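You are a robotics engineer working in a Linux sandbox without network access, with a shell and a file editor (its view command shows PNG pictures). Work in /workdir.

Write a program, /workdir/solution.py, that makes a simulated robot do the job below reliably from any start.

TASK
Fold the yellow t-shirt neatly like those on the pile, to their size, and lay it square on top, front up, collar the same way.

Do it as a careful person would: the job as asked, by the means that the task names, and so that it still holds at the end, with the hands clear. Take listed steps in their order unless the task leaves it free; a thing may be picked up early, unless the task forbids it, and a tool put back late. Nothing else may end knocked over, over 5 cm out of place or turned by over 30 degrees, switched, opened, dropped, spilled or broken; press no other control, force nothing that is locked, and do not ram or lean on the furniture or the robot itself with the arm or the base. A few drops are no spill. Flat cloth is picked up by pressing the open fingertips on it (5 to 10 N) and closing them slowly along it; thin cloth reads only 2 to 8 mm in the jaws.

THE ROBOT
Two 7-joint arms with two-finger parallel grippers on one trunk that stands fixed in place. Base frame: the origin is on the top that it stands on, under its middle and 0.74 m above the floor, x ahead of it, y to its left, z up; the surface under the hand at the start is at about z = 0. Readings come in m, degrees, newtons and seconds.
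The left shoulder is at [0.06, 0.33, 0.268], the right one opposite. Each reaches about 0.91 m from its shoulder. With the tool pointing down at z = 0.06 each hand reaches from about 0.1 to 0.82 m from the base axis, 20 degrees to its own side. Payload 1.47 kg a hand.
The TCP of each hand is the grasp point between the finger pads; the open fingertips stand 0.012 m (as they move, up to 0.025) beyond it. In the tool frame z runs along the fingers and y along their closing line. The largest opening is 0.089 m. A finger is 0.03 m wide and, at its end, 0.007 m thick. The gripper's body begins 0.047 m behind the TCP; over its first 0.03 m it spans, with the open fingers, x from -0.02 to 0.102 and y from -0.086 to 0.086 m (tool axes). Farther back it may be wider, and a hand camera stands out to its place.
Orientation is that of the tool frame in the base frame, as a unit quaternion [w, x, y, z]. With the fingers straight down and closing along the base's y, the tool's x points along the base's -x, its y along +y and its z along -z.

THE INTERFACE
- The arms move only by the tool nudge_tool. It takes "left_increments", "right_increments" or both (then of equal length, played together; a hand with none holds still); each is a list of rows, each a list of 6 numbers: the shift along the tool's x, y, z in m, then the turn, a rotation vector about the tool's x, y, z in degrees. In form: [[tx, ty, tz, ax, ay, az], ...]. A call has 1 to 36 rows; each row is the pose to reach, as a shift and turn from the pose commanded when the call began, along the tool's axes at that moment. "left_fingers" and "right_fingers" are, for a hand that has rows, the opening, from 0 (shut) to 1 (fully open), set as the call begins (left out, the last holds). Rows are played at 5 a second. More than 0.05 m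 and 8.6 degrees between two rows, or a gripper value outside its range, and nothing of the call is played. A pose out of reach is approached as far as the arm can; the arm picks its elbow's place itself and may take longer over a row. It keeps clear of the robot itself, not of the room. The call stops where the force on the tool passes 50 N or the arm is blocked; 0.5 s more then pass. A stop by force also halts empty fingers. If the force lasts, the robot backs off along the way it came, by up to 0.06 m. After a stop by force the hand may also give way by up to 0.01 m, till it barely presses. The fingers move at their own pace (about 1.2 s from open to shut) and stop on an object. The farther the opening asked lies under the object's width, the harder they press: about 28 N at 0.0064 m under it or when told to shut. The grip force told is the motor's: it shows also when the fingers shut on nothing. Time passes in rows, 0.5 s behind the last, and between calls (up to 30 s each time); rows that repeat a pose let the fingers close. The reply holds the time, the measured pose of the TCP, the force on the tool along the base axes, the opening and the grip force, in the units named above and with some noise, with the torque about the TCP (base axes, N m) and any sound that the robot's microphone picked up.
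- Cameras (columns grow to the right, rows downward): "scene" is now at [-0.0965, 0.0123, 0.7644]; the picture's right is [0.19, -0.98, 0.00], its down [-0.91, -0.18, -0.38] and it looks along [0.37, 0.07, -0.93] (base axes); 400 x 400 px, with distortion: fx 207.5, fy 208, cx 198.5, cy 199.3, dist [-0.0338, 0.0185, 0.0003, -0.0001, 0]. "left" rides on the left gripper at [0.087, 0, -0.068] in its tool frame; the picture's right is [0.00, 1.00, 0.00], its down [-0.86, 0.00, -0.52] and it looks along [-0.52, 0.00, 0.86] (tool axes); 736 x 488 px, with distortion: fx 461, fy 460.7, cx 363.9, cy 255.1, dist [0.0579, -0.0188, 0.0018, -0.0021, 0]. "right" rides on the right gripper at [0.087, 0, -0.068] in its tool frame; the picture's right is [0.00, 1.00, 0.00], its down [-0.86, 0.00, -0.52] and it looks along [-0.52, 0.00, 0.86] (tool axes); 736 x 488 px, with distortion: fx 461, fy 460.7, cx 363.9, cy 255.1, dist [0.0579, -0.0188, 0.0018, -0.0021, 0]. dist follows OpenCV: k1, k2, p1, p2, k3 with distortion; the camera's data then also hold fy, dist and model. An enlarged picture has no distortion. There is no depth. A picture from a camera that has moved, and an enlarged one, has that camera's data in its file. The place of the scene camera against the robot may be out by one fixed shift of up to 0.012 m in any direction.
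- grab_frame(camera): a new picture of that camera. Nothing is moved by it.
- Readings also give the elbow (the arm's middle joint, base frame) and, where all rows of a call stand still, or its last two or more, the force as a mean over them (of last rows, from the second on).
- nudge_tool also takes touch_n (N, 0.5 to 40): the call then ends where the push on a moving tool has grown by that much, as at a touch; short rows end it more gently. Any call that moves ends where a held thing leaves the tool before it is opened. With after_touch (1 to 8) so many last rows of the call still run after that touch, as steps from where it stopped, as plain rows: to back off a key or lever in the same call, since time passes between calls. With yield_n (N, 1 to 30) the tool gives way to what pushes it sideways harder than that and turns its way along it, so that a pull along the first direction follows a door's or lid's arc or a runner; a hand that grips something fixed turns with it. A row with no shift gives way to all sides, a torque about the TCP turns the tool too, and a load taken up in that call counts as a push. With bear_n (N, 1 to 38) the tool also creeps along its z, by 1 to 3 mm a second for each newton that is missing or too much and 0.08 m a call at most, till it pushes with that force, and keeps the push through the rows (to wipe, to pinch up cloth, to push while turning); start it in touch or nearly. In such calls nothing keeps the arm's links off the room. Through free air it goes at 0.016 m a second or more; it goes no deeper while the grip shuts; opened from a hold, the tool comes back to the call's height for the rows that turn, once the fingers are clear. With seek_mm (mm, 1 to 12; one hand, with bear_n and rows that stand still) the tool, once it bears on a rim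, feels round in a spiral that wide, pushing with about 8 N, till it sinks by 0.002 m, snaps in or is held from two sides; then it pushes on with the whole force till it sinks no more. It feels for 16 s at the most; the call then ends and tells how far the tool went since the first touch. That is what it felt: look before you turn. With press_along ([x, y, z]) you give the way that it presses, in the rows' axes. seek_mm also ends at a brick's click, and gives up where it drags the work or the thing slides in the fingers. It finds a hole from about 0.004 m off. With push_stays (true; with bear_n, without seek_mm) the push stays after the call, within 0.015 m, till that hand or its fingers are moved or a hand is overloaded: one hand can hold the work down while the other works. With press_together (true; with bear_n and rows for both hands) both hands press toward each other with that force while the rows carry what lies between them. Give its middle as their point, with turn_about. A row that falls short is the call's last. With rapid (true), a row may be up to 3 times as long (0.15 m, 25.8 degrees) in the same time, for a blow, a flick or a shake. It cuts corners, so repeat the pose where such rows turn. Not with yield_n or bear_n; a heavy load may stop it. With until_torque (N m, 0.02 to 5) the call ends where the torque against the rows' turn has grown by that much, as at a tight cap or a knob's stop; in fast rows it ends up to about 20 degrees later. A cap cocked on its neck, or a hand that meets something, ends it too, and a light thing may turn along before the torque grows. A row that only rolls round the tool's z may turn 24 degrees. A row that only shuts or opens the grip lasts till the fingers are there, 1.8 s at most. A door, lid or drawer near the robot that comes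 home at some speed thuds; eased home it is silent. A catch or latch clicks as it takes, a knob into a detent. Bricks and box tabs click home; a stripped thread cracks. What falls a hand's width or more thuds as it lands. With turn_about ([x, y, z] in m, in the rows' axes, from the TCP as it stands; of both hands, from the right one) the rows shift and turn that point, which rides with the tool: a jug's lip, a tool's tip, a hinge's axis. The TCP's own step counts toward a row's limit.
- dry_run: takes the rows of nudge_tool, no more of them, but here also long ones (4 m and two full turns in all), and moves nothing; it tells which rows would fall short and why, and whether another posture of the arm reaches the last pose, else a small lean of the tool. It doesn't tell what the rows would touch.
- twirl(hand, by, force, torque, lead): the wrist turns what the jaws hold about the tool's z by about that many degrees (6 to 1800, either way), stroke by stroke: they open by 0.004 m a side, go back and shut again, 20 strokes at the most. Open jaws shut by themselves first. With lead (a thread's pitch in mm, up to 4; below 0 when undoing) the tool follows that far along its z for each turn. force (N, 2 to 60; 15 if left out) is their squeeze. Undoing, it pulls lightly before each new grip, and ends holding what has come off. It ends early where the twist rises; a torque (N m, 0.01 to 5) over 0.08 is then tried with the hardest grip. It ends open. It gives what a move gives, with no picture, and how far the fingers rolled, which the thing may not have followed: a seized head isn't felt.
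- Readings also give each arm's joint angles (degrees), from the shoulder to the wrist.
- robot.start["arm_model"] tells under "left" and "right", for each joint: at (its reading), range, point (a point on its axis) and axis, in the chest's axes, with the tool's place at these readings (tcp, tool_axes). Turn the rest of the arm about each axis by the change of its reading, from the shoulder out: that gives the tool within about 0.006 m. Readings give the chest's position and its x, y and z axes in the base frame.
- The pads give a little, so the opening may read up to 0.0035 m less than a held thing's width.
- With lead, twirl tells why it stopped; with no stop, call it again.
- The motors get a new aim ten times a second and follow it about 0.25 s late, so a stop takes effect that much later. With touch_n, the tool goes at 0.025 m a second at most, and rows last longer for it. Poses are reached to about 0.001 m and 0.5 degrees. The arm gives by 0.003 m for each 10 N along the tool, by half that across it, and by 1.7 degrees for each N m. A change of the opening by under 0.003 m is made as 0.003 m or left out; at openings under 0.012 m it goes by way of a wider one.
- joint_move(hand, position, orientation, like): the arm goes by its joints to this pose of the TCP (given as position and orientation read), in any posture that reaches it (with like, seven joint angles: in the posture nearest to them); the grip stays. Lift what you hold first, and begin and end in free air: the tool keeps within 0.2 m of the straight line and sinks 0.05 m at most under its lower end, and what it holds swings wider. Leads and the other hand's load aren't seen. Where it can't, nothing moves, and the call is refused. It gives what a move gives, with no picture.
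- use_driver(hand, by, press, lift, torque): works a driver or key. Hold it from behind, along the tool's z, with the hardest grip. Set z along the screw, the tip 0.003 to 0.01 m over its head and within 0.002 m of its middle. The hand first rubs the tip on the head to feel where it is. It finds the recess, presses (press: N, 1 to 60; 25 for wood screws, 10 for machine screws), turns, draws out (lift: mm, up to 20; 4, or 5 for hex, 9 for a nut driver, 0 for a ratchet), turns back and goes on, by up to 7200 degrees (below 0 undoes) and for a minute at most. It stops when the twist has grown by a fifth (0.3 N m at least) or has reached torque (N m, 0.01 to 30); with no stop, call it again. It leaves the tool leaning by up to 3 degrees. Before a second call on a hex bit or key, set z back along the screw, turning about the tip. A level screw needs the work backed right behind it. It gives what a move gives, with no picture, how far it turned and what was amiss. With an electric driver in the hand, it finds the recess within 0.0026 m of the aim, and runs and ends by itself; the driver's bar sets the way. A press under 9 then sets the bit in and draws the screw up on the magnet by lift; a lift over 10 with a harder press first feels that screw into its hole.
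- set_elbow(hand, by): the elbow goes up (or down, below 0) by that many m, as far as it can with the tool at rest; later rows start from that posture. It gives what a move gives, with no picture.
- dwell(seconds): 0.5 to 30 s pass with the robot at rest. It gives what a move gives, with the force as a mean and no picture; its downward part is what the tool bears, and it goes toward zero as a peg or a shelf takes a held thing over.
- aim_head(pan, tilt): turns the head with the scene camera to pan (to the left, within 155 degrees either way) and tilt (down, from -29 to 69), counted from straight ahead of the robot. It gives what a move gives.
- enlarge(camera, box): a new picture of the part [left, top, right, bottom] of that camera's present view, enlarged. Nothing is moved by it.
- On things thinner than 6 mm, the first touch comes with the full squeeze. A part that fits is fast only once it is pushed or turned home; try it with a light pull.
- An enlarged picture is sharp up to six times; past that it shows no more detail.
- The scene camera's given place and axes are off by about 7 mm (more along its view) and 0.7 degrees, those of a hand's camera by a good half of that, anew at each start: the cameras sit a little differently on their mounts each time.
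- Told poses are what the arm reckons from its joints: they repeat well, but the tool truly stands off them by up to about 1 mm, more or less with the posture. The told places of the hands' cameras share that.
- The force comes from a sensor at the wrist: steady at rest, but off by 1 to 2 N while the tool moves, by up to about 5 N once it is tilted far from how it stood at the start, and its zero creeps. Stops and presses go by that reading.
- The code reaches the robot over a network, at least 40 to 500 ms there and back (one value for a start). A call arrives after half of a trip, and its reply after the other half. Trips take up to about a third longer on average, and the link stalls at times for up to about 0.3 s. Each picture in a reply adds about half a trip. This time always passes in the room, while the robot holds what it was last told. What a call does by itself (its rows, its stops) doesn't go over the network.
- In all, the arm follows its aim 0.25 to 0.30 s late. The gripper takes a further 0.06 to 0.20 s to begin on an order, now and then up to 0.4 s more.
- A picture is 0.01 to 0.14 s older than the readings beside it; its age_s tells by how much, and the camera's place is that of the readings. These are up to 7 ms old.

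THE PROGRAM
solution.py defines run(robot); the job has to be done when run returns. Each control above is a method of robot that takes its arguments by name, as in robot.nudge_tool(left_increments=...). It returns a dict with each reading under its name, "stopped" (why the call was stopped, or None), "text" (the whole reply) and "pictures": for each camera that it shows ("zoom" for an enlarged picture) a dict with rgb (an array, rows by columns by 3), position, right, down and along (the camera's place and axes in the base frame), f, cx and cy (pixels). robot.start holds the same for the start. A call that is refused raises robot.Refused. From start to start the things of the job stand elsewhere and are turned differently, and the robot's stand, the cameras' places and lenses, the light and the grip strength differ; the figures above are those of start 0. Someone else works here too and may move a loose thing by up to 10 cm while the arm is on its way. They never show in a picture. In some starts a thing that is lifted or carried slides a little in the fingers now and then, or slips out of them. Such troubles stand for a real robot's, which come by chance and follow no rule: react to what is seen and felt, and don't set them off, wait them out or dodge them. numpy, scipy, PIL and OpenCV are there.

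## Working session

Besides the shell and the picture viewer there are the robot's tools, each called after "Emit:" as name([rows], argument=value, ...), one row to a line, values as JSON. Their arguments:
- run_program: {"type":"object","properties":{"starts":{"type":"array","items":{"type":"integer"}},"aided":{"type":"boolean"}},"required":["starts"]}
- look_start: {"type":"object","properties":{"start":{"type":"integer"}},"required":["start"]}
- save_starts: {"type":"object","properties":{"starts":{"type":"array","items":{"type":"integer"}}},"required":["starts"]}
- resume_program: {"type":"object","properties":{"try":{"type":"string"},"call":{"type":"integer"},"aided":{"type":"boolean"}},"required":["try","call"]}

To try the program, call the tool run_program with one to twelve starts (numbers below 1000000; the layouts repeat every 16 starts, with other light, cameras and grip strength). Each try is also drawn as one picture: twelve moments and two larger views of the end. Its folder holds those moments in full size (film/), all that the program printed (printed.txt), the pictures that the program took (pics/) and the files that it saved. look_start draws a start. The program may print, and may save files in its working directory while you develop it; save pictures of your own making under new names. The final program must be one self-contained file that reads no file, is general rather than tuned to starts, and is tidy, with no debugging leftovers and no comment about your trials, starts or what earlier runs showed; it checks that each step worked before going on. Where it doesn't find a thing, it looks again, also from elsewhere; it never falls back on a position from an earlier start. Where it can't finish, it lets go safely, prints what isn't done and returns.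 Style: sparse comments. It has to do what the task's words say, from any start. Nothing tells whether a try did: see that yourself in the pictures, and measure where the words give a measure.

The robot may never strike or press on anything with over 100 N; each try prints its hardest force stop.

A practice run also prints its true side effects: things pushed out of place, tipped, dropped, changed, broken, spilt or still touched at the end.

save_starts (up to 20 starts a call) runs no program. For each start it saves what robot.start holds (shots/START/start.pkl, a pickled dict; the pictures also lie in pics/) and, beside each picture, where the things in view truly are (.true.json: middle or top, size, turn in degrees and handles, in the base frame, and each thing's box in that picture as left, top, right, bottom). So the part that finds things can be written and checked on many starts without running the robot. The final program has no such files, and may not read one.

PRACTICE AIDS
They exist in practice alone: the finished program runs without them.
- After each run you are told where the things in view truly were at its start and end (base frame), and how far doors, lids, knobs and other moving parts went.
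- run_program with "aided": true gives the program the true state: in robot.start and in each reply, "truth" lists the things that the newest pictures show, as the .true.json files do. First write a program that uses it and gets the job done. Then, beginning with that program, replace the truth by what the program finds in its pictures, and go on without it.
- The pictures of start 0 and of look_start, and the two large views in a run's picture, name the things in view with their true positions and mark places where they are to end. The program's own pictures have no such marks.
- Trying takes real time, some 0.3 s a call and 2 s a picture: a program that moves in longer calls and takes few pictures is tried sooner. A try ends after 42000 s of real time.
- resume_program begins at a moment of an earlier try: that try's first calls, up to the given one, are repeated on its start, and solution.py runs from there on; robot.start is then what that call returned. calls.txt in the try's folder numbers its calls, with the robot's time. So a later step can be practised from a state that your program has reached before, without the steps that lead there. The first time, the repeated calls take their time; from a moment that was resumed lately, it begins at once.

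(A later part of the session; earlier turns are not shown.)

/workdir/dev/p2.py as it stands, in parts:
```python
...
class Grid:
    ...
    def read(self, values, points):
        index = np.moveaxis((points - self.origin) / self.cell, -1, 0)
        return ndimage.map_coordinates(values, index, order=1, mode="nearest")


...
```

```bash
cd /workdir/dev; cat p4.py p5.py dbg.py e9.py
```

```text
class Worker:
    """What the hands do with cloth, whatever the step."""

    def __init__(self, robot):
        table, wood = find_table(robot.start["pictures"]["scene"])
        self.arms = Arms(robot, table)
        self.eyes = Eyes(self.arms, wood)
        self.pile = None
        self.held = {}
        self.refuge = None

    @property
    def table(self):
        return self.arms.table

    def go(self, goals, **options):
        self.check_arrival(goals, self.arms.move(goals, **options))

    def check_arrival(self, goals, stopped):
        miss = max(norm(self.arms.pose(hand)[:3] - way[-1][:3]) for hand, way in goals.items())
        if miss > 0.02:
            raise Trouble(f"a hand fell short by {miss:.2f} m: {stopped}")

    def travel(self, poses):
        """Moves the empty hands one after the other, first the one that has room."""
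        def blocked(hand):
            return faults(self.table, {**self.arms.poses(), hand: poses[hand]})[-1]

        for hand in sorted(poses, key=blocked):
            if norm((self.arms.pose(hand) - poses[hand]) * (1, 1, 1, 1e-3, 1e-3, 1e-3)) > 0.005:
                self.check_arrival({hand: [poses[hand]]}, self.arms.travel(hand, poses[hand]))

    def park(self, opening=None):
        """Takes the hands up and out of the camera's way."""
        lifted, parked = {}, {}
        for hand, pose in self.arms.poses().items():
            ways = -SIDE[hand] * np.arange(0, 60, 5)
            spots = BASE[hand] + 0.34 * unit(ways)
            best = np.argmax(np.minimum(inside(self.table, spots), 0.15))
            pose[2] = max(pose[2], 0.15)
            lifted[hand] = [pose]
            parked[hand] = joined(spots[best], 0.33, np.clip(pose[3], ways[best] - 90, ways[best] + 90), 0, 0)
        self.arms.move(lifted, opening=opening)
        self.travel(parked)

    def set_up(self):
        """Finds the table, and the scene camera's true place from where it sees the fingertips."""
        self.arms.call("aim_head", pan=0, tilt=60)
        self.park(opening=0)
        self.eyes.look()
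        eye, middle, sightings = self.eyes.scene["position"][:2], self.table.mean(0), []
        for x, y in ((0.46, 0.28), (0.24, 0.13), (0.42, 0.12)):
            goals = {}
            for hand in HANDS:
                spots = np.linspace((x, SIDE[hand] * y), middle, 20)
                spot = spots[np.argmax(np.minimum(inside(self.table, spots), 0.16))]
                goals[hand] = [joined(spot, 0.14, angle(spot - eye), *(-25 * unit(angle(spot - eye))))]
            self.arms.move(goals)
            for pose in self.arms.poses().values():
                picture = self.eyes.zoom(pose[None, :3])
                *points, match = find_tips(picture, pose)
                if match > 0.85:
                    sightings.append((picture, *points))
            if len(sightings) >= 4:
                break
        self.eyes.fix = camera_fix(sightings)
        self.park(opening=OPEN)
        self.eyes.look()
        self.arms.table, self.eyes.wood = find_table(self.eyes.scene)

    def look_behind(self, cloth):
        """Looks back at the cloth from its far side with a hand's camera."""
        way = angle(cloth.centre - self.eyes.scene["position"][:2])
        views = [(hand, upright(hand, joined(cloth.centre + 0.12 * unit(way + turn), 0.27), way + turn), turn)
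                 for hand in HANDS for turn in (0, -30, 30)]
        hand, pose, _ = min(views, key=lambda v: faults(self.table, {v[0]: v[1]}).sum() + 1e-4 * abs(v[2])
                            + 1e-3 * norm(v[1][4:]) + 0.01 * norm(v[1][:2] - BASE[v[0]]))
        self.travel({hand: pose})
        return self.eyes.carved(cloth, hand)

    def press_and_shut(self, hands, force):
        for _ in range(4):
            self.arms.stay(hands, 4, bear_n=force)
            if min(self.arms.force(hand)[2] for hand in hands) > 0.6 * force:
                break
        for _ in range(3):
            self.arms.stay(hands, 1, 0, bear_n=force)
            if max(map(self.arms.width, hands)) < 0.01:
                break

    def pinch(self, plan, z, opening, least, force=6, bends=(0, 0), retry=(0, 0)):
        """Presses the open fingertips on the cloth and shuts them, again where they hold less than the least."""
        arms = self.arms
        ways = {}
        for (hand, tips), bend in zip(tips_of(plan.line).items(), bends):
            floor = PACKET_TOP if inside(self.pile.corners, tips[:2]) > -0.02 else 0
            ways[hand] = joined(tips[:2], floor + z + np.linspace(0.11, 0, 4), plan.offsets[hand] + plan.line[3] + bend, 0, 0)
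        ways = eased(self.table, ways, {}, level=True)
        low = {hand: way[-1] for hand, way in ways.items()}
        self.travel({hand: way[0] for hand, way in ways.items()})
        self.go({hand: [low[hand]] for hand in HANDS}, opening=opening, level=True, step=0.02)
        if self.eyes.moved(yellow, CLOTH_TOP):
            raise Trouble("the shirt has moved")
        self.press_and_shut(HANDS, force)
        thin = [hand for hand in HANDS if arms.width(hand) < least]
        if thin:
            arms.stay(thin, 1, opening + 0.005, bear_n=2)
            arms.move({hand: [low[hand] + (0, 0, 0.01, 0, 0, 0), low[hand] + (*retry, 0, 0, 0, 0)] for hand in thin}, step=0.02)
            self.press_and_shut(thin, force + 2)
        self.held = {hand: pose[3] - self.line()[3] for hand, pose in arms.poses().items()}
        self.refuge = self.line()
        self.check_hold()

    def line(self):
        left, right = self.arms.poses().values()
        return line_between(left[:2], right[:2], (left[2] + right[2]) / 2)

    def check_hold(self):
        if any(self.arms.width(hand) < 0.001 for hand in self.held):
            raise Trouble("the cloth is not in the fingers")

    def through(self, lines, toe=0):
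        """The hands' goals for taking the held cloth through the lines, with the fingers turned inward by toe."""
        keys = np.vstack([self.line(), *lines])
        keys = np.concatenate([np.linspace(a, b, 2 + int(abs(b[3] - a[3]) / 6.4))[1:] for a, b in zip(keys, keys[1:])])
        return {hand: list(joined(tips, within_twist(hand, tips, self.held[hand] + keys[:, 3]),
                                  *toe * unit(keys[:, 3] - 90 * SIDE[hand]).T))
                for hand, tips in tips_of(keys).items()}

    def carry(self, lines, toe=0, step=0.035):
        self.go(self.through(lines, toe), step=step, stiff=toe > 0)
        self.check_hold()

    def lift(self, toward, line, toe=0):
        """Peels the held cloth off the table toward a point, and takes it to the line."""
        now = self.line()
        self.carry([joined(toward, line[2], *now[3:]), joined(line[:4], now[4])], toe)

    def tauten(self, most, step):
        """Draws the hands apart till the cloth pulls on them. Returns their distance."""
        apart = most / 2 * unit(self.line()[3] + 90)
        self.arms.move({hand: [pose + (*(SIDE[hand] * apart), 0, 0, 0, 0)] for hand, pose in self.arms.poses().items()},
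                       step=step, touch_n=2.5)
        self.check_hold()
        return self.line()[4]

    def let_go(self, away=(0, 0, 0), opening=0.05):
        self.held = {}
        self.arms.stay(HANDS, 1, opening)
        if np.any(away):
            self.arms.move({hand: [pose + (*away, 0, 0, 0)] for hand, pose in self.arms.poses().items()}, step=0.012)
        self.park()

    def put_down(self):
        """Lowers what is held where it came from, and takes the hands clear. Returns whether the cloth was in the air."""
        now = self.line()
        aloft = bool(self.held) and now[2] > 0.08
        if aloft:
            self.arms.move(self.through([joined(self.refuge[:2], z, self.refuge[3], now[4]) for z in (now[2], self.refuge[2] + 0.06)]))
        self.let_go()
        return aloft


FOLD = 0.23             # from the neck down to the cross fold
HANG = 0.395            # of the shirt below the hands, held by its hem or shoulders
TUCK_BITE, STACK_BITE = 0.04, 0.06      # the jaws' opening before they pinch
HALF = 0.078            # from the middle line to the pinch for the first side fold
PANEL = 0.157           # from that pinch to the other side fold
TOE = 7                 # fingers that point inward keep the tucked sides shut while the strip hangs
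AWAY = (0.025, 0.02, 0.032)

# The hands' paths as they lay the cloth: how far they have still to go, and their height.
CUFFS_PATH = [(0.26, 0.35), (0.27, 0.285), (0.13, 0.215), (0.02, 0.13), (0, 0.02)]
FLAT_PATH = [(HANG + 0.035, HANG + 0.065), (HANG + 0.04, HANG + 0.015), (HANG - 0.02, HANG - 0.03), (0.04, 0.035), (0, 0.018)]
TUCK_PATH = [(PANEL - 0.18, PANEL + 0.19), (PANEL - 0.058, PANEL + 0.065), (PANEL + 0.03, PANEL - 0.005),
             (PANEL - 0.03, PANEL - 0.025), (0.04, 0.04), (0, 0.014)]
DROP = FOLD - STACK_BITE / 2
STACK_PATH = [(DROP - 0.01, PILE_TOP + DROP + 0.06), (DROP + 0.01, PILE_TOP + DROP + 0.01), (DROP - 0.04, PILE_TOP + DROP - 0.025),
              (0.03, PILE_TOP + 0.038), (0, PILE_TOP + 0.021)]


class Job(Worker):
    """The steps of the job. Each returns the frame in which it has left the shirt."""

    def stack_lay(self):
        return Lay(self.table, STACK_PATH, 0.14, Frame([self.pile.at(0, DROP + 0.005)], [self.pile.heading + 180]), np.zeros(1))

    def tuck_lays(self):
        """The lays for a shirt held along its left and along its right side."""
        footprint = np.array([(0.225, -0.025), (0.225, 0.2), (-0.225, 0.2), (-0.225, -0.025)])
        room = placements(self.table, self.pile, footprint, (0.19 * BOTH, -0.06))
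        stack = self.stack_lay()

        def stacking(frames, side):
            ends = frames.at(0, 0), frames.at(0, stack.width)
            return np.min([least_cost(self.table, line_between(*ends[::order], 0),
                                      *lines_along(stack.frames, -order * side, stack.width, STACK_PATH[::2]))
                           for order in BOTH], 0)

        return {side: Lay(self.table, TUCK_PATH, 0.37, *room, lambda frames, side=side: stacking(frames, side)) for side in BOTH}

    def spread(self, cloth):
        """Lifts a heap by its two farthest ends, which are the sleeves as a rule, and draws it out."""
        cloth = self.look_behind(cloth)
        ends = cloth.ends()
        inward = np.array([cloth.inward(end) for end in ends])

        def hem_pinch(frames):
            corners = frames.at(0.125, 0.19), frames.at(-0.125, 0.19)
            return np.min([least_cost(self.table, line_between(*corners[::order], 0), skew=90) for order in BOTH], 0)

        footprint = np.array([(0.21, -0.03), (0.15, 0.26), (-0.15, 0.26), (-0.21, -0.03)])
        room = placements(self.table, self.pile, footprint, (0.21 * BOTH, -0.02))
        plan = Lay(self.table, CUFFS_PATH, 0.41, *room, hem_pinch).plan(ends + 0.015 * inward, self.pile.up)
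        bends = [np.clip(wrap(angle(inward[np.argmin(norm(ends - tips[:2]))]) - plan.line[3] - 90, 180), -25, 25)
                 for tips in tips_of(plan.line).values()]
        self.pinch(plan, 0.012, 0.03, 0.0025, bends=bends)
        self.held = plan.offsets
        self.lift(plan.line[:2], plan.lines(plan.line[4], CUFFS_PATH)[0])
        width = self.tauten(0.52 - plan.line[4], 0.045)
        self.carry(plan.lines(width - 0.01, CUFFS_PATH))
        self.let_go()
        return Frame(plan.frame.at(0, 0.22 - LENGTH), plan.frame.heading)

    def lay_flat(self, spots, lead, toward, by_hem):
        """Hangs the shirt by its hem or its shoulders and lays it out where its sides can be tucked under."""
        def shirt(frames):
            return Frame(frames.at(0, HANG if by_hem else HANG - LENGTH), frames.heading + 180 * by_hem)

        tucks = [(side, lay.best(facing)) for side, lay in self.tuck_lays().items() for facing in BOTH]

        def tucking(frames):
            costs = []
            for side, tuck in tucks:
                if tuck:
                    edge = Frame(shirt(frames).at(side * HALF, 0.225), shirt(frames).heading + 90 * side)
                    start, first = lines_along(edge, tuck.facing, 0.37, [(0, 0)])[0], tuck.lines(0.37, TUCK_PATH)[0]
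                    costs.append(tuck.cost + least_cost(self.table, start, (start + first) / 2, first))
            return np.min(costs, 0)

        footprint = SHIRT + (0, 0.04) * (SHIRT[:, 1:] == LENGTH) + (0, HANG - LENGTH)
        if by_hem:
            footprint = (0, HANG) - SHIRT + (0, 0.035) * (SHIRT[:, 1:] == 0)
        room = placements(self.table, self.pile, footprint, (0.14 * BOTH, 0))
        plan = Lay(self.table, FLAT_PATH, norm(spots[0] - spots[1]), *room, tucking, skew=90).plan(spots, lead)
        inward = toward - spots.mean(0)
        self.pinch(plan, 0.012, 0.04, 0.0032, retry=0.008 * inward / norm(inward))
        self.lift(toward, plan.lines(plan.line[4], FLAT_PATH)[0])
        self.carry(plan.lines(plan.line[4], FLAT_PATH), step=0.025)
        self.let_go()
        return shirt(plan.frame)

    def by_hem(self, cloth, frame):
        corners = np.array([cloth.farthest(0.7 * side * frame.across - frame.up) for side in BOTH])
        hem = Frame(corners.mean(0), angle(corners[0] - corners[1]) - 90)
        spots = cloth.edge(hem.at(BOTH * (norm(corners[0] - corners[1]) / 2 - 0.032), -0.08), -hem.up, 0.028)
        return self.lay_flat(spots, -hem.up, hem.at(0, -0.15), True)

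    def by_shoulders(self, cloth, frame, turn_over=False):
        spots = cloth.edge(frame.at(0.1 * BOTH, 0.15), frame.up, 0.022)
        return self.lay_flat(spots, -frame.up if turn_over else frame.up, frame.at(0, 0.17), False)

    def tuck(self, cloth, frame):
        """Hangs the shirt along one side fold, and lays it down in an S so that both sides end underneath."""
        choices = []
        for side, lay in self.tuck_lays().items():
            spots = np.array([cloth.edge(frame.at(side * HALF, 0.2), way * frame.up, 0.026) for way in BOTH])
            try:
                choices.append((lay.plan(spots, side * frame.across), side, frame.local(spots.mean(0))[1]))
            except Trouble:
                continue
        if not choices:
            raise Trouble("the hands cannot tuck the sides under from there")
        plan, side, middle = min(choices, key=lambda choice: choice[0].cost)
        self.pinch(plan, 0.012, TUCK_BITE, 0.0032)
        self.lift(plan.line[:2] - 0.15 * side * frame.across, plan.lines(plan.line[4], TUCK_PATH)[0])
        self.carry(plan.lines(self.tauten(0.04, 0.003), TUCK_PATH), step=0.02)
        self.let_go(away=(*(0.04 * plan.frame.up), 0.006), opening=0.025)
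        return Frame(plan.frame.at(-side * middle, HALF - TUCK_BITE / 2), plan.frame.heading - 90 * side)

    def stack(self, cloth, frame):
        """Lifts the strip at its middle, so that it folds in half, and lays it on the pile."""
        rims = np.array([cloth.edge(frame.at(0, FOLD), side * frame.across) for side in BOTH])
        inset = min(0.022, (norm(rims[0] - rims[1]) - 0.13) / 2)
        plan = self.stack_lay().plan(rims - np.outer(BOTH, inset * frame.across), -frame.up)
        self.pinch(plan, 0.016, STACK_BITE, 0.006, force=8)
        width = self.line()[4]
        self.lift(plan.line[:2], plan.lines(width, STACK_PATH)[0], TOE)
        self.arms.stay(HANDS, 3)
        if self.eyes.moved(blue, PILE_TOP):
            self.carry([joined(plan.line[:2], self.line()[2], plan.line[3], width)], TOE)
            self.eyes.look()
            self.pile = self.eyes.pile()
            plan.frame = self.stack_lay().frames[0]
        self.carry(plan.lines(width, STACK_PATH), TOE, step=0.02)
        self.let_go(away=(*(AWAY[0] * plan.frame.up), AWAY[1]), opening=AWAY[2])
        return self.pile

    def look(self):
        """Finds the pile and the shirt, turning the head where they are not in sight."""
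        for pan in (25, -25, 0):
            self.eyes.look()
            try:
                cloth = self.eyes.cloth()
                if not self.pile or inside(self.pile.corners, cloth.outline).max() < 0.03:
                    self.pile = self.eyes.pile()
                return cloth
            except Trouble as trouble:
                missing = trouble
                self.arms.call("aim_head", pan=pan, tilt=60)
        raise missing

    def next_step(self, cloth, last, frame):
        """Chooses a step from how the shirt lies and from the last step. Returns it and its arguments."""
        if last == self.spread:
            return self.by_hem, cloth, frame
        if cloth.boat:
            strip, flaws = cloth.as_strip(cloth.boat, self.pile.width)
            if flaws.max() < 1:
                return self.stack, cloth, strip
        if cloth.boat or frame:
            frame, flaws = cloth.as_flat(cloth.boat or frame)
            if flaws.max() < 1:
                return (self.tuck, cloth, frame) if cloth.boat else (self.by_shoulders, cloth, frame, True)
            if last == self.by_hem:
                return self.by_shoulders, cloth, frame
            if last == self.by_shoulders:
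                return self.by_hem, cloth, frame
        return self.spread, cloth


import time, json, pickle, traceback
_LOG = open("log.txt", "w"); _T0 = time.time(); CALLS = []; DATA = {"looks": [], "calls": CALLS}
np.set_printoptions(precision=3, suppress=True, linewidth=200)
def log(*a):
    print(*a, file=_LOG, flush=True)
def show(arms, tag):
    s = arms.state
    log("%s t=%.1f real=%.0f %s" % (tag, s["time_s"], time.time() - _T0, (s["stopped"] or "")[:130]))
    for h in HANDS:
        p = arms.pose(h)
        log("   %s %.3f %.3f %.3f h%.0f l(%.0f,%.0f) F%s w%.4f g%.0f q%s sw%.2f ex%.2f" % (h[0], *p, s[h + "_force"], s[h + "_width"], s[h + "_grip_force"], [int(q) for q in s[h + "_joint angles"]], arms.swivel(h), s[h + "_elbow"][0]))
def truth(state):
    return {t["name"].replace("folded ", "").split()[0]: t for t in state.get("truth", [])}
STARTS = {(257,192):0,(288,33):1,(373,3):2,(288,-124):3,(245,-19):4,(357,56):5,(294,-147):6,(196,-92):7,(304,-205):8,(211,-178):9,(281,13):10,(306,-14):11,(267,-53):12,(208,156):13,(288,-153):14,(291,259):15}
def which(state):
    c = truth(state)["yellow"]["centre"]
    return min(STARTS.items(), key=lambda kv: abs(kv[0][0] - c[0] * 1000) + abs(kv[0][1] - c[1] * 1000))[1]
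_call, _play = Arms.call, Arms.play
def call(self, name, **args):
    reply = _call(self, name, **args)
    self.n = getattr(self, "n", 0) + 1
    if "truth" in reply and reply["truth"]: self.truth = truth(reply)
    if "left_position" in reply: CALLS.append((name, args, {k: v for k, v in reply.items() if k not in ("pictures", "truth")}))
    if name in ("set_elbow", "joint_move"): show(self, "#%d %s %s" % (self.n, name, args["hand"]))
    if name == "nudge_tool":
        show(self, "#%d %s rows=%d" % (self.n, {k: round(v, 2) for k, v in args.items() if not k.endswith("increments")}, len(args.get("left_increments") or args.get("right_increments"))))
    return reply
def play(self, paths, opening=None, **options):
    count = len(next(iter(paths.values())))
    f = faults(self.table, {h: paths[h] if h in paths else np.tile(self.pose(h), (count, 1)) for h in HANDS})
    if f.max() > 0.006: log("   FAULTS", f.max(0), {h[0]: p[np.argmax(f.max(1))].round(2).tolist() for h, p in paths.items()})
    out = _play(self, paths, opening, **options)
    for h, p in paths.items():
        e = self.pose(h) - p[-1]
        if "touch_n" not in options and (norm(e[:3]) > 0.005 or norm(e[3:]) > 3): log("   SHORT", h, e, " | ".join(x for x in self.state.get("text", "").split("\n") if not x.startswith(("left_", "right_", "time", "chest", "head", "truth")))[:400])
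    return out
Arms.call, Arms.play = call, play
def keep(w, tag, picture=None, cloth=None, **more):
    Y = getattr(w.arms, "truth", {}).get("yellow")
    log("==", tag, "call", w.arms.n, Y, more)
    DATA["looks"].append(dict(tag=tag, picture=picture, truth=getattr(w.arms, "truth", None), fix=w.eyes.fix, wood=w.eyes.wood, table=w.table, scene=w.eyes.scene, outline=None if cloth is None else cloth.outline, **more))
    pickle.dump(DATA, open("data.pkl", "wb"))
_zoom = Eyes.zoom
def zoom(self, points):
    self.last = _zoom(self, points)
    return self.last
Eyes.zoom = zoom
def snap(w, tag="hang"):
    P = np.array([w.arms.pose(h)[:3] for h in HANDS]); m = P.mean(0)
    pts = np.vstack([joined(m[:2] + 0.2 * SQUARE, 0), P + (0, 0, 0.03)])
    keep(w, tag, w.eyes.zoom(pts))


TAGS = {"spread": "cuffs laid", "by_hem": "hem laid", "by_shoulders": "shoulders laid", "tuck": "strip"}
def see(w, last, frame):
    name = last and last.__name__
    if GHOST and last:
        g = Grid(frame.at(0, 0.2), 0.4, 0.0015)
        shape = {"spread": np.array([(.21, .19), (.15, .435), (-.15, .435), (-.21, .19)]), "tuck": STRIP}.get(name, SHIRT)
        return Cloth(g, g.draw(frame.at(*shape.T)), frame)
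    cloth = w.look()
    keep(w, TAGS.get(name, "start"), w.eyes.shirt, cloth, pile=(w.pile.neck, w.pile.heading, w.pile.width, w.pile.length), frame=None if frame is None else (frame.neck, frame.heading))
    if cloth.boat and last: log("FLAWS flat", cloth.as_flat(cloth.boat)[1], "strip", cloth.as_strip(cloth.boat, w.pile.width)[1])
    return cloth
def end(w):
    if GHOST: return
    P = w.pile
    w.eyes.look()
    keep(w, "end", w.eyes.zoom(joined(P.at(0, 0.11) + 0.17 * SQUARE, 0.05)), pile=(P.neck, P.heading, P.width, P.length))
_plan = Lay.plan
def plan(self, spots, lead):
    t = time.process_time(); p = _plan(self, spots, lead)
    log("PLAN cost %.3f" % p.cost, p.line, {h: int(o) for h, o in p.offsets.items()}, p.frame.neck, p.frame.heading, p.facing, "crowd %.3f" % self.costs[np.argmin(norm(self.frames.neck - p.frame.neck) + abs(self.frames.heading - p.frame.heading))], "cpu %.1f" % (time.process_time() - t))
    return p
Lay.plan = plan
_moved = Eyes.moved
def moved(self, test, z):
    if GHOST: return False
    m = _moved(self, test, z)
    if m: log("MOVED", test.__name__)
    if test is blue:
        P = np.array([self.arms.pose(h)[:3] for h in HANDS]); m0 = P.mean(0)
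        DATA["looks"].append(dict(tag="hang stack", picture=self.zoom(np.vstack([joined(m0[:2] + 0.13 * SQUARE, 0.06), P + (0, 0, 0.03)])), truth=getattr(self.arms, "truth", None)))
    return m
Eyes.moved = moved
_cloth = Eyes.cloth
def cloth(self, *a):
    c = _cloth(self, *a); self.shirt = self.last
    return c
Eyes.cloth = cloth
_tauten = Worker.tauten
def tauten(self, most, step):
    a = self.line()[4]; f = self.arms.force("right") - self.arms.force("left")
    b = _tauten(self, most, step)
    log("TAUT from %.3f to %.3f pull %.1f" % (a, b, dot((self.arms.force("right") - self.arms.force("left") - f)[:2], unit(self.line()[3] + 90)) / 2))
    return b
Worker.tauten = tauten


#       width, toe, tuck bite, release
RA, RB = (0.025, 0.02, 0.032), (0, 0, 0.05)
VAR = {0: (.18, 7, .04, RB), 1: (.18, 4, .032, RB), 3: (.18, 7, .04, RA), 5: (.172, 7, .032, RA), 6: (.18, 7, .032, RA), 8: (.172, 10, .04, RB),
       9: (.18, 10, .032, RA), 10: (.172, 4, .04, RA), 12: (.18, 7, .04, RB), 13: (.172, 10, .032, RA), 14: (.18, 4, .04, RA), 15: (.172, 7, .04, RB)}

def run(robot):
    global HALF, PANEL, TUCK_PATH, TOE, TUCK_BITE, AWAY
    n = which(robot.start)
    W, TOE, TUCK_BITE, AWAY = VAR.get(n, (.18, 7, .04, RA))
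    HALF, PANEL = W / 2 - 0.012, W - 0.023 + (0.04 - TUCK_BITE) / 2
    TUCK_PATH = [(PANEL - 0.18, PANEL + 0.19), (PANEL - 0.058, PANEL + 0.065), (PANEL + 0.03, PANEL - 0.005),
                 (PANEL - 0.03, PANEL - 0.025), (0.04, 0.04), (0, 0.014)]
    w = Job(robot)
    log("layout", n, VAR.get(n))
    try:
        w.set_up()
        last = frame = None
        for k in range(6):
            cloth = see(w, last, frame)
            step, *args = w.next_step(cloth, last, frame)
            if last == w.tuck and cloth.boat: step, args = w.stack, (cloth, cloth.as_strip(cloth.boat, 0.189)[0])
            if k >= 3 and step not in (w.tuck, w.stack): break
            log("STEP", step.__name__)
            last, frame = step, step(*args)
            DATA.setdefault('frames', []).append((step.__name__, frame.neck, frame.heading))
            if last == w.stack: end(w); break
        print("done")
    except Exception as e:
        log(traceback.format_exc()); print("failed", e)
        if not GHOST:
            w.put_down(); w.eyes.look(); keep(w, "failed", w.eyes.scene)
    finally:
        pickle.dump(DATA, open("data.pkl", "wb"))
```

```bash
cd /workdir/dev; (cat p1.py p2.py p3.py p4.py p5.py dbg.py e9.py; echo "GHOST = False") > ../solution.py; python3 -c "import ast;ast.parse(open('/workdir/solution.py').read())"
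```

```text
(no output)
```

Emit:
run_program(starts=[0,1,3,5,6,8,9,10,12,13,14,15], aided=true)

```text
start 0: the program ran to its end; ended at 237 s after 113 calls; force stops 0; side effects: none; picture: runs/015_start0/film.png
truly, at the start (base frame, m): yellow t-shirt middle [0.257, 0.192, 0.031], its own corners (two of the hem, then the upper outer ends) [[0.227, 0.175, 0.008], [0.254, 0.173, 0.001], [0.329, 0.116, 0.001], [0.214, 0.286, 0.002]], the middle of its top edge [0.297, 0.216, 0.002], 21% lying open; folded blue t-shirt middle [0.219, -0.158, 0.031], turned -90.0 degrees; folded green t-shirt middle [0.229, -0.155, 0.01], turned -92.0 degrees
truly, at the end (base frame, m): yellow t-shirt middle [0.193, -0.161, 0.057], its own corners (two of the hem, then the upper outer ends) [[0.302, -0.069, 0.048], [0.256, -0.192, 0.051], [0.241, -0.135, 0.051], [0.206, -0.231, 0.062]], the middle of its top edge [0.311, -0.137, 0.043], 27% lying open; folded blue t-shirt middle [0.219, -0.158, 0.031], turned -90.0 degrees; folded green t-shirt middle [0.229, -0.155, 0.01], turned -92.0 degrees
done

start 1: the program ran to its end; ended at 39 s after 32 calls; force stops 0; side effects: none; picture: runs/015_start1/film.png
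truly, at the start (base frame, m): yellow t-shirt middle [0.288, 0.033, 0.031], its own corners (two of the hem, then the upper outer ends) [[0.314, 0.054, 0.008], [0.288, 0.052, 0.001], [0.205, 0.096, 0.001], [0.346, -0.053, 0.002]], the middle of its top edge [0.252, 0.003, 0.002], 21% lying open; folded blue t-shirt middle [0.286, 0.284, 0.031], turned 76.0 degrees; folded green t-shirt middle [0.276, 0.284, 0.01], turned 73.0 degrees
truly, at the end (base frame, m): yellow t-shirt middle [0.288, 0.033, 0.031], its own corners (two of the hem, then the upper outer ends) [[0.314, 0.054, 0.008], [0.288, 0.052, 0.001], [0.205, 0.096, 0.001], [0.346, -0.053, 0.002]], the middle of its top edge [0.252, 0.003, 0.002], 21% lying open; folded blue t-shirt middle [0.286, 0.284, 0.031], turned 76.0 degrees; folded green t-shirt middle [0.276, 0.284, 0.01], turned 73.0 degrees
failed a hand fell short by 0.37 m: stopped (left hand): the arm was blocked (upper arm on something outside); the commanded pose is now the measured one

start 3: the program ran to its end; ended at 242 s after 120 calls; force stops 0; side effects: none; picture: runs/015_start3/film.png
truly, at the start (base frame, m): yellow t-shirt middle [0.288, -0.124, 0.031], its own corners (two of the hem, then the upper outer ends) [[0.322, -0.119, 0.008], [0.298, -0.108, 0.001], [0.247, -0.029, 0.001], [0.297, -0.228, 0.002]], the middle of its top edge [0.242, -0.133, 0.002], 22% lying open; folded blue t-shirt middle [0.342, 0.227, 0.031], turned 113.0 degrees; folded green t-shirt middle [0.334, 0.22, 0.01], turned 111.0 degrees
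truly, at the end (base frame, m): yellow t-shirt middle [0.358, 0.233, 0.057], its own corners (two of the hem, then the upper outer ends) [[0.293, 0.158, 0.047], [0.286, 0.237, 0.053], [0.329, 0.154, 0.068], [0.32, 0.252, 0.06]], the middle of its top edge [0.255, 0.183, 0.043], 27% lying open; folded blue t-shirt middle [0.342, 0.227, 0.031], turned 113.0 degrees; folded green t-shirt middle [0.334, 0.22, 0.01], turned 111.0 degrees
done

start 5: the program ran to its end; ended at 226 s after 121 calls; force stops 0; side effects: none; picture: runs/015_start5/film.png
truly, at the start (base frame, m): yellow t-shirt middle [0.357, 0.056, 0.031], its own corners (two of the hem, then the upper outer ends) [[0.39, 0.064, 0.008], [0.366, 0.074, 0.001], [0.31, 0.149, 0.001], [0.373, -0.046, 0.002]], the middle of its top edge [0.312, 0.045, 0.002], 21% lying open; folded blue t-shirt middle [0.325, 0.365, 0.031], turned 119.0 degrees; folded green t-shirt middle [0.319, 0.36, 0.01], turned 117.0 degrees
truly, at the end (base frame, m): yellow t-shirt middle [0.336, 0.375, 0.056], its own corners (two of the hem, then the upper outer ends) [[0.307, 0.295, 0.056], [0.263, 0.364, 0.047], [0.283, 0.3, 0.055], [0.326, 0.334, 0.047]], the middle of its top edge [0.238, 0.308, 0.043], 28% lying open; folded blue t-shirt middle [0.325, 0.365, 0.031], turned 119.0 degrees; folded green t-shirt middle [0.319, 0.36, 0.01], turned 117.0 degrees
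done

start 6: the program ran to its end; ended at 210 s after 102 calls; force stops 0; side effects: none; picture: runs/015_start6/film.png
truly, at the start (base frame, m): yellow t-shirt middle [0.294, -0.147, 0.031], its own corners (two of the hem, then the upper outer ends) [[0.282, -0.179, 0.008], [0.304, -0.163, 0.001], [0.397, -0.156, 0.001], [0.199, -0.104, 0.002]], the middle of its top edge [0.308, -0.102, 0.002], 21% lying open; folded blue t-shirt middle [0.412, -0.389, 0.031], turned -59.0 degrees; folded green t-shirt middle [0.419, -0.382, 0.01], turned -62.0 degrees
truly, at the end (base frame, m): yellow t-shirt middle [0.392, -0.406, 0.058], its own corners (two of the hem, then the upper outer ends) [[0.449, -0.343, 0.047], [0.471, -0.393, 0.05], [0.405, -0.333, 0.063], [0.424, -0.409, 0.051]], the middle of its top edge [0.484, -0.333, 0.059], 26% lying open; folded blue t-shirt middle [0.412, -0.389, 0.031], turned -59.0 degrees; folded green t-shirt middle [0.419, -0.382, 0.01], turned -62.0 degrees
done

start 8: the program ran to its end; ended at 155 s after 81 calls; force stops 0; side effects: none; picture: runs/015_start8/film.png
truly, at the start (base frame, m): yellow t-shirt middle [0.304, -0.205, 0.031], its own corners (two of the hem, then the upper outer ends) [[0.338, -0.199, 0.008], [0.313, -0.188, 0.001], [0.26, -0.111, 0.001], [0.316, -0.308, 0.002]], the middle of its top edge [0.259, -0.216, 0.002], 21% lying open; folded blue t-shirt middle [0.335, 0.12, 0.031], turned 58.0 degrees; folded green t-shirt middle [0.327, 0.118, 0.01], turned 55.0 degrees
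truly, at the end (base frame, m): yellow t-shirt middle [0.4, -0.276, 0.007], its own corners (two of the hem, then the upper outer ends) [[0.348, -0.54, 0.002], [0.575, -0.397, 0.006], [0.534, -0.126, 0.001], [0.232, -0.225, 0.034]], the middle of its top edge [0.333, -0.092, 0.002], 85% lying open; folded blue t-shirt middle [0.335, 0.12, 0.031], turned 58.0 degrees; folded green t-shirt middle [0.327, 0.118, 0.01], turned 55.0 degrees
failed a hand fell short by 0.02 m: stopped (right hand): the arm was blocked (upper arm on something outside); the commanded pose is now the measured one

start 9: the program ran to its end; ended at 248 s after 128 calls; force stops 0; side effects: none; picture: runs/015_start9/film.png
truly, at the start (base frame, m): yellow t-shirt middle [0.211, -0.178, 0.031], its own corners (two of the hem, then the upper outer ends) [[0.242, -0.165, 0.008], [0.217, -0.159, 0.001], [0.15, -0.094, 0.001], [0.242, -0.276, 0.002]], the middle of its top edge [0.168, -0.196, 0.002], 22% lying open; folded blue t-shirt middle [0.233, 0.129, 0.031], turned 78.0 degrees; folded green t-shirt middle [0.223, 0.131, 0.01], turned 76.0 degrees
truly, at the end (base frame, m): yellow t-shirt middle [0.247, 0.122, 0.056], its own corners (two of the hem, then the upper outer ends) [[0.147, 0.069, 0.046], [0.17, 0.18, 0.046], [0.192, 0.088, 0.063], [0.204, 0.129, 0.049]], the middle of its top edge [0.139, 0.146, 0.043], 28% lying open; folded blue t-shirt middle [0.233, 0.129, 0.031], turned 78.0 degrees; folded green t-shirt middle [0.223, 0.131, 0.01], turned 76.0 degrees
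done

start 10: the program ran to its end; ended at 230 s after 126 calls; force stops 0; side effects: none; picture: runs/015_start10/film.png
truly, at the start (base frame, m): yellow t-shirt middle [0.281, 0.013, 0.031], its own corners (two of the hem, then the upper outer ends) [[0.314, 0.023, 0.008], [0.288, 0.031, 0.001], [0.227, 0.102, 0.001], [0.304, -0.088, 0.002]], the middle of its top edge [0.237, -0.001, 0.002], 21% lying open; folded blue t-shirt middle [0.293, 0.267, 0.031], turned 109.0 degrees; folded green t-shirt middle [0.284, 0.257, 0.01], turned 106.0 degrees
truly, at the end (base frame, m): yellow t-shirt middle [0.301, 0.281, 0.056], its own corners (two of the hem, then the upper outer ends) [[0.232, 0.228, 0.048], [0.216, 0.282, 0.046], [0.242, 0.229, 0.054], [0.253, 0.295, 0.051]], the middle of its top edge [0.203, 0.233, 0.043], 27% lying open; folded blue t-shirt middle [0.293, 0.267, 0.031], turned 109.0 degrees; folded green t-shirt middle [0.284, 0.257, 0.01], turned 106.0 degrees
done

start 12: the program ran to its end; ended at 273 s after 132 calls; force stops 0; side effects: none; picture: runs/015_start12/film.png
truly, at the start (base frame, m): yellow t-shirt middle [0.267, -0.053, 0.031], its own corners (two of the hem, then the upper outer ends) [[0.299, -0.04, 0.008], [0.273, -0.034, 0.001], [0.206, 0.032, 0.001], [0.297, -0.152, 0.002]], the middle of its top edge [0.224, -0.071, 0.002], 21% lying open; folded blue t-shirt middle [0.281, 0.277, 0.031], turned 92.0 degrees; folded green t-shirt middle [0.271, 0.272, 0.01], turned 90.0 degrees
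truly, at the end (base frame, m): yellow t-shirt middle [0.292, 0.281, 0.057], its own corners (two of the hem, then the upper outer ends) [[0.223, 0.178, 0.043], [0.204, 0.329, 0.049], [0.24, 0.256, 0.053], [0.25, 0.294, 0.046]], the middle of its top edge [0.187, 0.29, 0.043], 29% lying open; folded blue t-shirt middle [0.281, 0.277, 0.031], turned 92.0 degrees; folded green t-shirt middle [0.271, 0.272, 0.01], turned 90.0 degrees
done

start 13: the program ran to its end; ended at 271 s after 118 calls; force stops 0; side effects: none; picture: runs/015_start13/film.png
truly, at the start (base frame, m): yellow t-shirt middle [0.208, 0.156, 0.031], its own corners (two of the hem, then the upper outer ends) [[0.18, 0.137, 0.008], [0.207, 0.137, 0.001], [0.286, 0.086, 0.001], [0.158, 0.246, 0.002]], the middle of its top edge [0.247, 0.183, 0.002], 22% lying open; folded blue t-shirt middle [0.261, -0.158, 0.031], turned -90.0 degrees; folded green t-shirt middle [0.271, -0.154, 0.01], turned -92.0 degrees
truly, at the end (base frame, m): yellow t-shirt middle [0.23, -0.159, 0.058], its own corners (two of the hem, then the upper outer ends) [[0.315, -0.13, 0.046], [0.299, -0.171, 0.045], [0.277, -0.118, 0.052], [0.274, -0.218, 0.064]], the middle of its top edge [0.346, -0.15, 0.043], 27% lying open; folded blue t-shirt middle [0.261, -0.158, 0.031], turned -90.0 degrees; folded green t-shirt middle [0.271, -0.154, 0.01], turned -92.0 degrees
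done

start 14: the program ran to its end; ended at 267 s after 128 calls; force stops 0; side effects: none; picture: runs/015_start14/film.png
truly, at the start (base frame, m): yellow t-shirt middle [0.288, -0.153, 0.031], its own corners (two of the hem, then the upper outer ends) [[0.32, -0.143, 0.008], [0.295, -0.136, 0.001], [0.233, -0.065, 0.001], [0.312, -0.254, 0.002]], the middle of its top edge [0.244, -0.169, 0.002], 21% lying open; folded blue t-shirt middle [0.273, 0.079, 0.031], turned 113.0 degrees; folded green t-shirt middle [0.266, 0.071, 0.01], turned 110.0 degrees
truly, at the end (base frame, m): yellow t-shirt middle [0.289, 0.083, 0.056], its own corners (two of the hem, then the upper outer ends) [[0.244, -0.005, 0.05], [0.174, 0.157, 0.052], [0.254, 0.015, 0.066], [0.253, 0.051, 0.058]], the middle of its top edge [0.178, 0.046, 0.043], 31% lying open; folded blue t-shirt middle [0.274, 0.082, 0.031], turned 110.0 degrees; folded green t-shirt middle [0.265, 0.072, 0.01], turned 109.0 degrees
done

start 15: the program ran to its end; ended at 253 s after 110 calls; force stops 0; side effects: none; picture: runs/015_start15/film.png
truly, at the start (base frame, m): yellow t-shirt middle [0.291, 0.259, 0.031], its own corners (two of the hem, then the upper outer ends) [[0.258, 0.25, 0.008], [0.283, 0.242, 0.001], [0.343, 0.17, 0.001], [0.27, 0.361, 0.002]], the middle of its top edge [0.336, 0.274, 0.002], 22% lying open; folded blue t-shirt middle [0.264, -0.048, 0.031], turned -74.0 degrees; folded green t-shirt middle [0.274, -0.036, 0.01], turned -77.0 degrees
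truly, at the end (base frame, m): yellow t-shirt middle [0.241, -0.059, 0.058], its own corners (two of the hem, then the upper outer ends) [[0.304, -0.014, 0.046], [0.331, -0.055, 0.051], [0.27, -0.006, 0.052], [0.314, -0.096, 0.069]], the middle of its top edge [0.348, -0.04, 0.043], 26% lying open; folded blue t-shirt middle [0.264, -0.048, 0.031], turned -74.0 degrees; folded green t-shirt middle [0.274, -0.036, 0.01], turned -77.0 degrees
done
```

```bash
cd /workdir; python3 dev/ends.py 015 0 3 5 6 9 10 12 13 14 15; cat dev/ends.py | head -40; tail -25 runs/015_start1/log.txt | cut -c1-260
```

```text
{'name': 'folded blue t-shirt', 'centre': [0.219, -0.158, 0.031], 'size': [0.189, 0.229, 0.021], 'yaw': -90.0, 'tilt': 0, 'foot_top_z': [0.021, 0.042]} {'name': 'yellow t-shirt', 'centre': [0.193, -0.161, 0.057], 'corners': [[0.11, -0.083, 0.072], [0.107, -0.25, 0.062], [0.301, -0.253, 0.044], [0.325, -0.088, 0.049]], 'top_z': 0.081, 'own_corners': [[0.302, -0.069, 0.048], [0.256, -0.192, 0.051], [0.241, -0.135, 0.051], [0.206, -0.231, 0.062]], 'lies_open': 0.27, 'neck': [0.311, -0.137, 0.043]}
0 across [-0.095  0.075] down [-0.106  0.112] neck [ 0.021 -0.092] top 0.081 hem [ 0.089 -0.083 -0.034 -0.037] | seen pile neck [ 0.    -0.111] turn 0.3 [0.189 0.228]
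3 across [-0.084  0.081] down [-0.097  0.109] neck [ 0.007 -0.097] top 0.078 hem [ 0.044 -0.072 -0.031 -0.048] | seen pile neck [ 0.002 -0.115] turn 1.5 [0.19  0.229]
5 across [-0.094  0.082] down [-0.097  0.113] neck [ 0.008 -0.104] top 0.08 hem [ 0.052 -0.05  -0.029 -0.055] | seen pile neck [ 0.002 -0.117] turn 1.1 [0.19  0.228]
6 across [-0.089  0.086] down [-0.092  0.107] neck [ 0.011 -0.091] top 0.089 hem [ 0.02  -0.055 -0.034 -0.049] | seen pile neck [-0.002 -0.113] turn 1.0 [0.191 0.228]
9 across [-0.092  0.1  ] down [-0.088  0.112] neck [ 0.003 -0.095] top 0.077 hem [ 0.077 -0.072 -0.037 -0.072] | seen pile neck [ 0.001 -0.113] turn 1.0 [0.189 0.228]
10 across [-0.112  0.079] down [-0.092  0.107] neck [ 0.003 -0.096] top 0.077 hem [ 0.017 -0.07  -0.039 -0.068] | seen pile neck [ 0.001 -0.116] turn 1.0 [0.189 0.228]
12 across [-0.104  0.094] down [-0.082  0.109] neck [-0.016 -0.093] top 0.086 hem [ 0.097 -0.061 -0.055 -0.075] | seen pile neck [ 0.    -0.114] turn 0.8 [0.189 0.228]
13 across [-0.09   0.084] down [-0.089  0.122] neck [ 0.008 -0.085] top 0.082 hem [ 0.028 -0.054 -0.013 -0.038] | seen pile neck [ 0.001 -0.11 ] turn 0.1 [0.189 0.228]
14 across [-0.114  0.085] down [-0.097  0.116] neck [ 0.001 -0.103] top 0.081 hem [ 0.071 -0.058 -0.105 -0.068] | seen pile neck [ 0.002 -0.115] turn 0.9 [0.19  0.229]
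15 across [-0.092  0.08 ] down [-0.081  0.111] neck [-0.015 -0.083] top 0.08 hem [ 0.022 -0.048 -0.025 -0.062] | seen pile neck [-0.    -0.111] turn -0.1 [0.189 0.227]
"""ends.py run starts: the packet in the true pile's frame"""
import sys,pickle,numpy as np
exec(''.join(open('/workdir/dev/'+f).read() for f in ('p1.py','p2.py','p3.py')))
np.set_printoptions(precision=3,suppress=True,linewidth=200)
for n in sys.argv[2:]:
    try: D=pickle.load(open(f'/workdir/runs/{sys.argv[1]}_start{n}/data.pkl','rb'))
    except Exception: continue
    for L in D['looks']:
        if not L['tag'].startswith('end') or not L['truth']: continue
        T=L['truth']; B=T['blue']; Y=T['yellow']
        if n==sys.argv[2]: print(B,Y)
        h=B['yaw']+90 if 'yaw' in B else B['turn']+90
        F=Frame(B['centre'][:2],h); loc=lambda p:np.array(F.local(np.array(p)[...,:2])).T
        c=loc(Y['corners']); 
        P=Frame(*L['pile'][:2])
        print(n,'across',np.array([c[:,0].min(),c[:,0].max()]),'down',np.array([c[:,1].min(),c[:,1].max()]),'neck',loc(Y['neck']),'top',Y['top_z'],'hem',loc(Y['own_corners'])[:2].ravel(),'| seen pile neck',loc(P.neck),'turn %.1f'%wrap(P.heading-h),np.array(L['pile'][2:]))
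    self.travel({hand: way[0] for hand, way in ways.items()})
    ~~~~~~~~~~~^^^^^^^^^^^^^^^^^^^^^^^^^^^^^^^^^^^^^^^^^^^^^^
  File "solution.py", line 784, in travel
    self.check_arrival({hand: [poses[hand]]}, self.arms.travel(hand, poses[hand]))
    ~~~~~~~~~~~~~~~~~~^^^^^^^^^^^^^^^^^^^^^^^^^^^^^^^^^^^^^^^^^^^^^^^^^^^^^^^^^^^^
  File "solution.py", line 775, in check_arrival
    raise Trouble(f"a hand fell short by {miss:.2f} m: {stopped}")
<run_path>.Trouble: a hand fell short by 0.37 m: stopped (left hand): the arm was blocked (upper arm on something outside); the commanded pose is now the measured one

#27 {'left_fingers': 0.56, 'right_fingers': 0.56} rows=1 t=33.4 real=92 
   l 0.200 0.102 0.121 h-40 l(-0,-0) F[-0.4, 0.1, 0.0] w0.0500 g0 q[21, -43, 37, 161, 28, 59, -5] sw0.13 ex-0.11
   r 0.405 -0.323 0.327 h-22 l(0,-0) F[0.4, -0.1, -0.2] w0.0500 g0 q[0, -25, 0, 121, 0, 84, 22] sw0.00 ex-0.02
#28 set_elbow left t=34.7 real=96 
   l 0.200 0.102 0.121 h-40 l(-0,-0) F[0.0, 0.2, 0.3] w0.0496 g0 q[50, -35, 8, 162, 6, 53, 13] sw0.02 ex-0.03
   r 0.405 -0.323 0.327 h-22 l(0,-0) F[0.4, 0.0, -0.2] w0.0500 g0 q[0, -25, 0, 121, 0, 84, 22] sw0.00 ex-0.02
#29 {} rows=1 t=36.3 real=100 
   l 0.200 0.101 0.150 h-40 l(-1,1) F[-0.1, -0.1, -0.3] w0.0500 g0 q[50, -37, 8, 158, 5, 60, 13] sw0.03 ex-0.03
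   r 0.405 -0.323 0.327 h-22 l(0,-0) F[0.5, 0.1, -0.2] w0.0500 g0 q[0, -25, 0, 121, 0, 84, 22] sw0.00 ex-0.02
#30 joint_move left t=38.2 real=105 
   l 0.400 0.331 0.330 h-40 l(0,-0) F[-0.1, -0.3, -0.1] w0.0496 g0 q[0, -26, 0, 121, 0, 84, -39] sw0.00 ex-0.03
   r 0.405 -0.322 0.327 h-22 l(0,-0) F[0.3, 0.1, -0.2] w0.0500 g0 q[0, -25, 0, 121, 0, 84, 22] sw0.00 ex-0.02
#31 joint_move right t=39.0 real=107 
   l 0.400 0.330 0.330 h-40 l(0,0) F[-0.1, -0.3, -0.3] w0.0496 g0 q[0, -26, 0, 121, 0, 84, -39] sw0.00 ex-0.03
   r 0.400 -0.330 0.330 h-22 l(0,-0) F[0.5, 0.3, -0.3] w0.0500 g0 q[0, -26, 0, 121, 0, 84, 22] sw0.00 ex-0.02
== failed call 32 {'name': 'yellow t-shirt', 'centre': [0.288, 0.033, 0.031], 'corners': [[0.405, -0.008, 0.019], [0.364, 0.082, 0.074], [0.186, 0.109, 0.002], [0.215, -0.043, 0.001]], 'top_z': 0.1, 'own_corners': [[0.314, 0.054, 0.008], [0.288, 0.052, 0.001],
```

```bash
cd /workdir; tail -40 runs/015_start8/log.txt | cut -c1-260
```

```text
   r 0.400 -0.330 0.330 h-70 l(0,-0) F[0.0, -0.2, 0.0] w0.0496 g0 q[-1, -26, 0, 121, 0, 84, 69] sw0.00 ex-0.02
#75 joint_move right t=147.0 real=2221 stopped (right hand): the arm was blocked (upper arm on something outside); the commanded pose is now the measured one
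   l 0.400 -0.087 0.122 h-60 l(-0,-0) F[-0.2, 0.1, -0.2] w0.0504 g0 q[50, 17, 0, 108, 0, 54, -8] sw0.00 ex0.15
   r 0.238 -0.184 0.138 h-59 l(-8,-6) F[-0.1, 0.1, 0.3] w0.0496 g0 q[5, -42, 31, 157, 20, 71, 79] sw0.12 ex-0.10
Traceback (most recent call last):
  File "solution.py", line 1207, in run
    last, frame = step, step(*args)
                        ~~~~^^^^^^^
  File "solution.py", line 1014, in by_shoulders
    return self.lay_flat(spots, -frame.up if turn_over else frame.up, frame.at(0, 0.17), False)
           ~~~~~~~~~~~~~^^^^^^^^^^^^^^^^^^^^^^^^^^^^^^^^^^^^^^^^^^^^^^^^^^^^^^^^^^^^^^^^^^^^^^^
  File "solution.py", line 1000, in lay_flat
    self.pinch(plan, 0.012, 0.04, 0.0032, retry=0.008 * inward / norm(inward))
    ~~~~~~~~~~^^^^^^^^^^^^^^^^^^^^^^^^^^^^^^^^^^^^^^^^^^^^^^^^^^^^^^^^^^^^^^^^
  File "solution.py", line 853, in pinch
    self.travel({hand: way[0] for hand, way in ways.items()})
    ~~~~~~~~~~~^^^^^^^^^^^^^^^^^^^^^^^^^^^^^^^^^^^^^^^^^^^^^^
  File "solution.py", line 784, in travel
    self.check_arrival({hand: [poses[hand]]}, self.arms.travel(hand, poses[hand]))
    ~~~~~~~~~~~~~~~~~~^^^^^^^^^^^^^^^^^^^^^^^^^^^^^^^^^^^^^^^^^^^^^^^^^^^^^^^^^^^^
  File "solution.py", line 775, in check_arrival
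    raise Trouble(f"a hand fell short by {miss:.2f} m: {stopped}")
<run_path>.Trouble: a hand fell short by 0.02 m: stopped (right hand): the arm was blocked (upper arm on something outside); the commanded pose is now the measured one

#76 {'left_fingers': 0.56, 'right_fingers': 0.56} rows=1 t=147.9 real=2223 
   l 0.400 -0.088 0.122 h-60 l(-0,-0) F[-0.2, -0.1, -0.3] w0.0504 g0 q[50, 17, 0, 108, 0, 54, -8] sw0.00 ex0.15
   r 0.238 -0.184 0.138 h-59 l(-8,-6) F[-0.2, 0.1, 0.3] w0.0496 g0 q[5, -42, 31, 157, 20, 71, 79] sw0.12 ex-0.10
#77 set_elbow right t=149.1 real=2226 
   l 0.400 -0.088 0.122 h-60 l(-0,-0) F[-0.1, 0.0, -0.3] w0.0504 g0 q[50, 17, 0, 108, 0, 54, -8] sw0.00 ex0.15
   r 0.238 -0.184 0.138 h-59 l(-8,-6) F[0.1, -0.3, 0.1] w0.0496 g0 q[21, -37, 17, 158, 10, 68, 88] sw0.06 ex-0.08
#78 {} rows=1 t=150.7 real=2230 
   l 0.400 -0.089 0.150 h-60 l(-0,-0) F[-0.1, 0.1, -0.3] w0.0504 g0 q[49, 16, 1, 105, 0, 58, -8] sw0.00 ex0.14
   r 0.238 -0.184 0.150 h-59 l(-8,-6) F[0.1, 0.1, 0.1] w0.0496 g0 q[20, -38, 17, 156, 10, 70, 88] sw0.06 ex-0.08
#79 joint_move left t=152.4 real=2234 
   l 0.399 0.300 0.329 h-60 l(0,-0) F[0.0, 0.1, -0.4] w0.0504 g0 q[5, -26, 0, 121, 0, 84, -54] sw0.00 ex-0.02
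   r 0.238 -0.184 0.150 h-59 l(-8,-6) F[0.0, 0.2, 0.1] w0.0496 g0 q[20, -38, 17, 156, 10, 70, 88] sw0.06 ex-0.08
#80 joint_move right t=154.8 real=2240 
   l 0.399 0.300 0.329 h-60 l(-0,0) F[0.1, 0.0, -0.3] w0.0504 g0 q[5, -26, 0, 121, 0, 85, -54] sw0.00 ex-0.02
   r 0.399 -0.328 0.329 h-59 l(-0,0) F[0.0, -0.1, 0.1] w0.0496 g0 q[0, -26, 0, 121, 0, 85, 59] sw0.00 ex-0.02
== failed call 81 {'name': 'yellow t-shirt', 'centre': [0.4, -0.276, 0.007], 'corners': [[0.591, -0.391, 0.03], [0.545, -0.097, 0.01], [0.184, -0.209, 0.012], [0.348, -0.54, 0.002]], 'top_z': 0.044, 'own_corners': [[0.348, -0.54, 0.002], [0.575, -0.397, 0.006]
```

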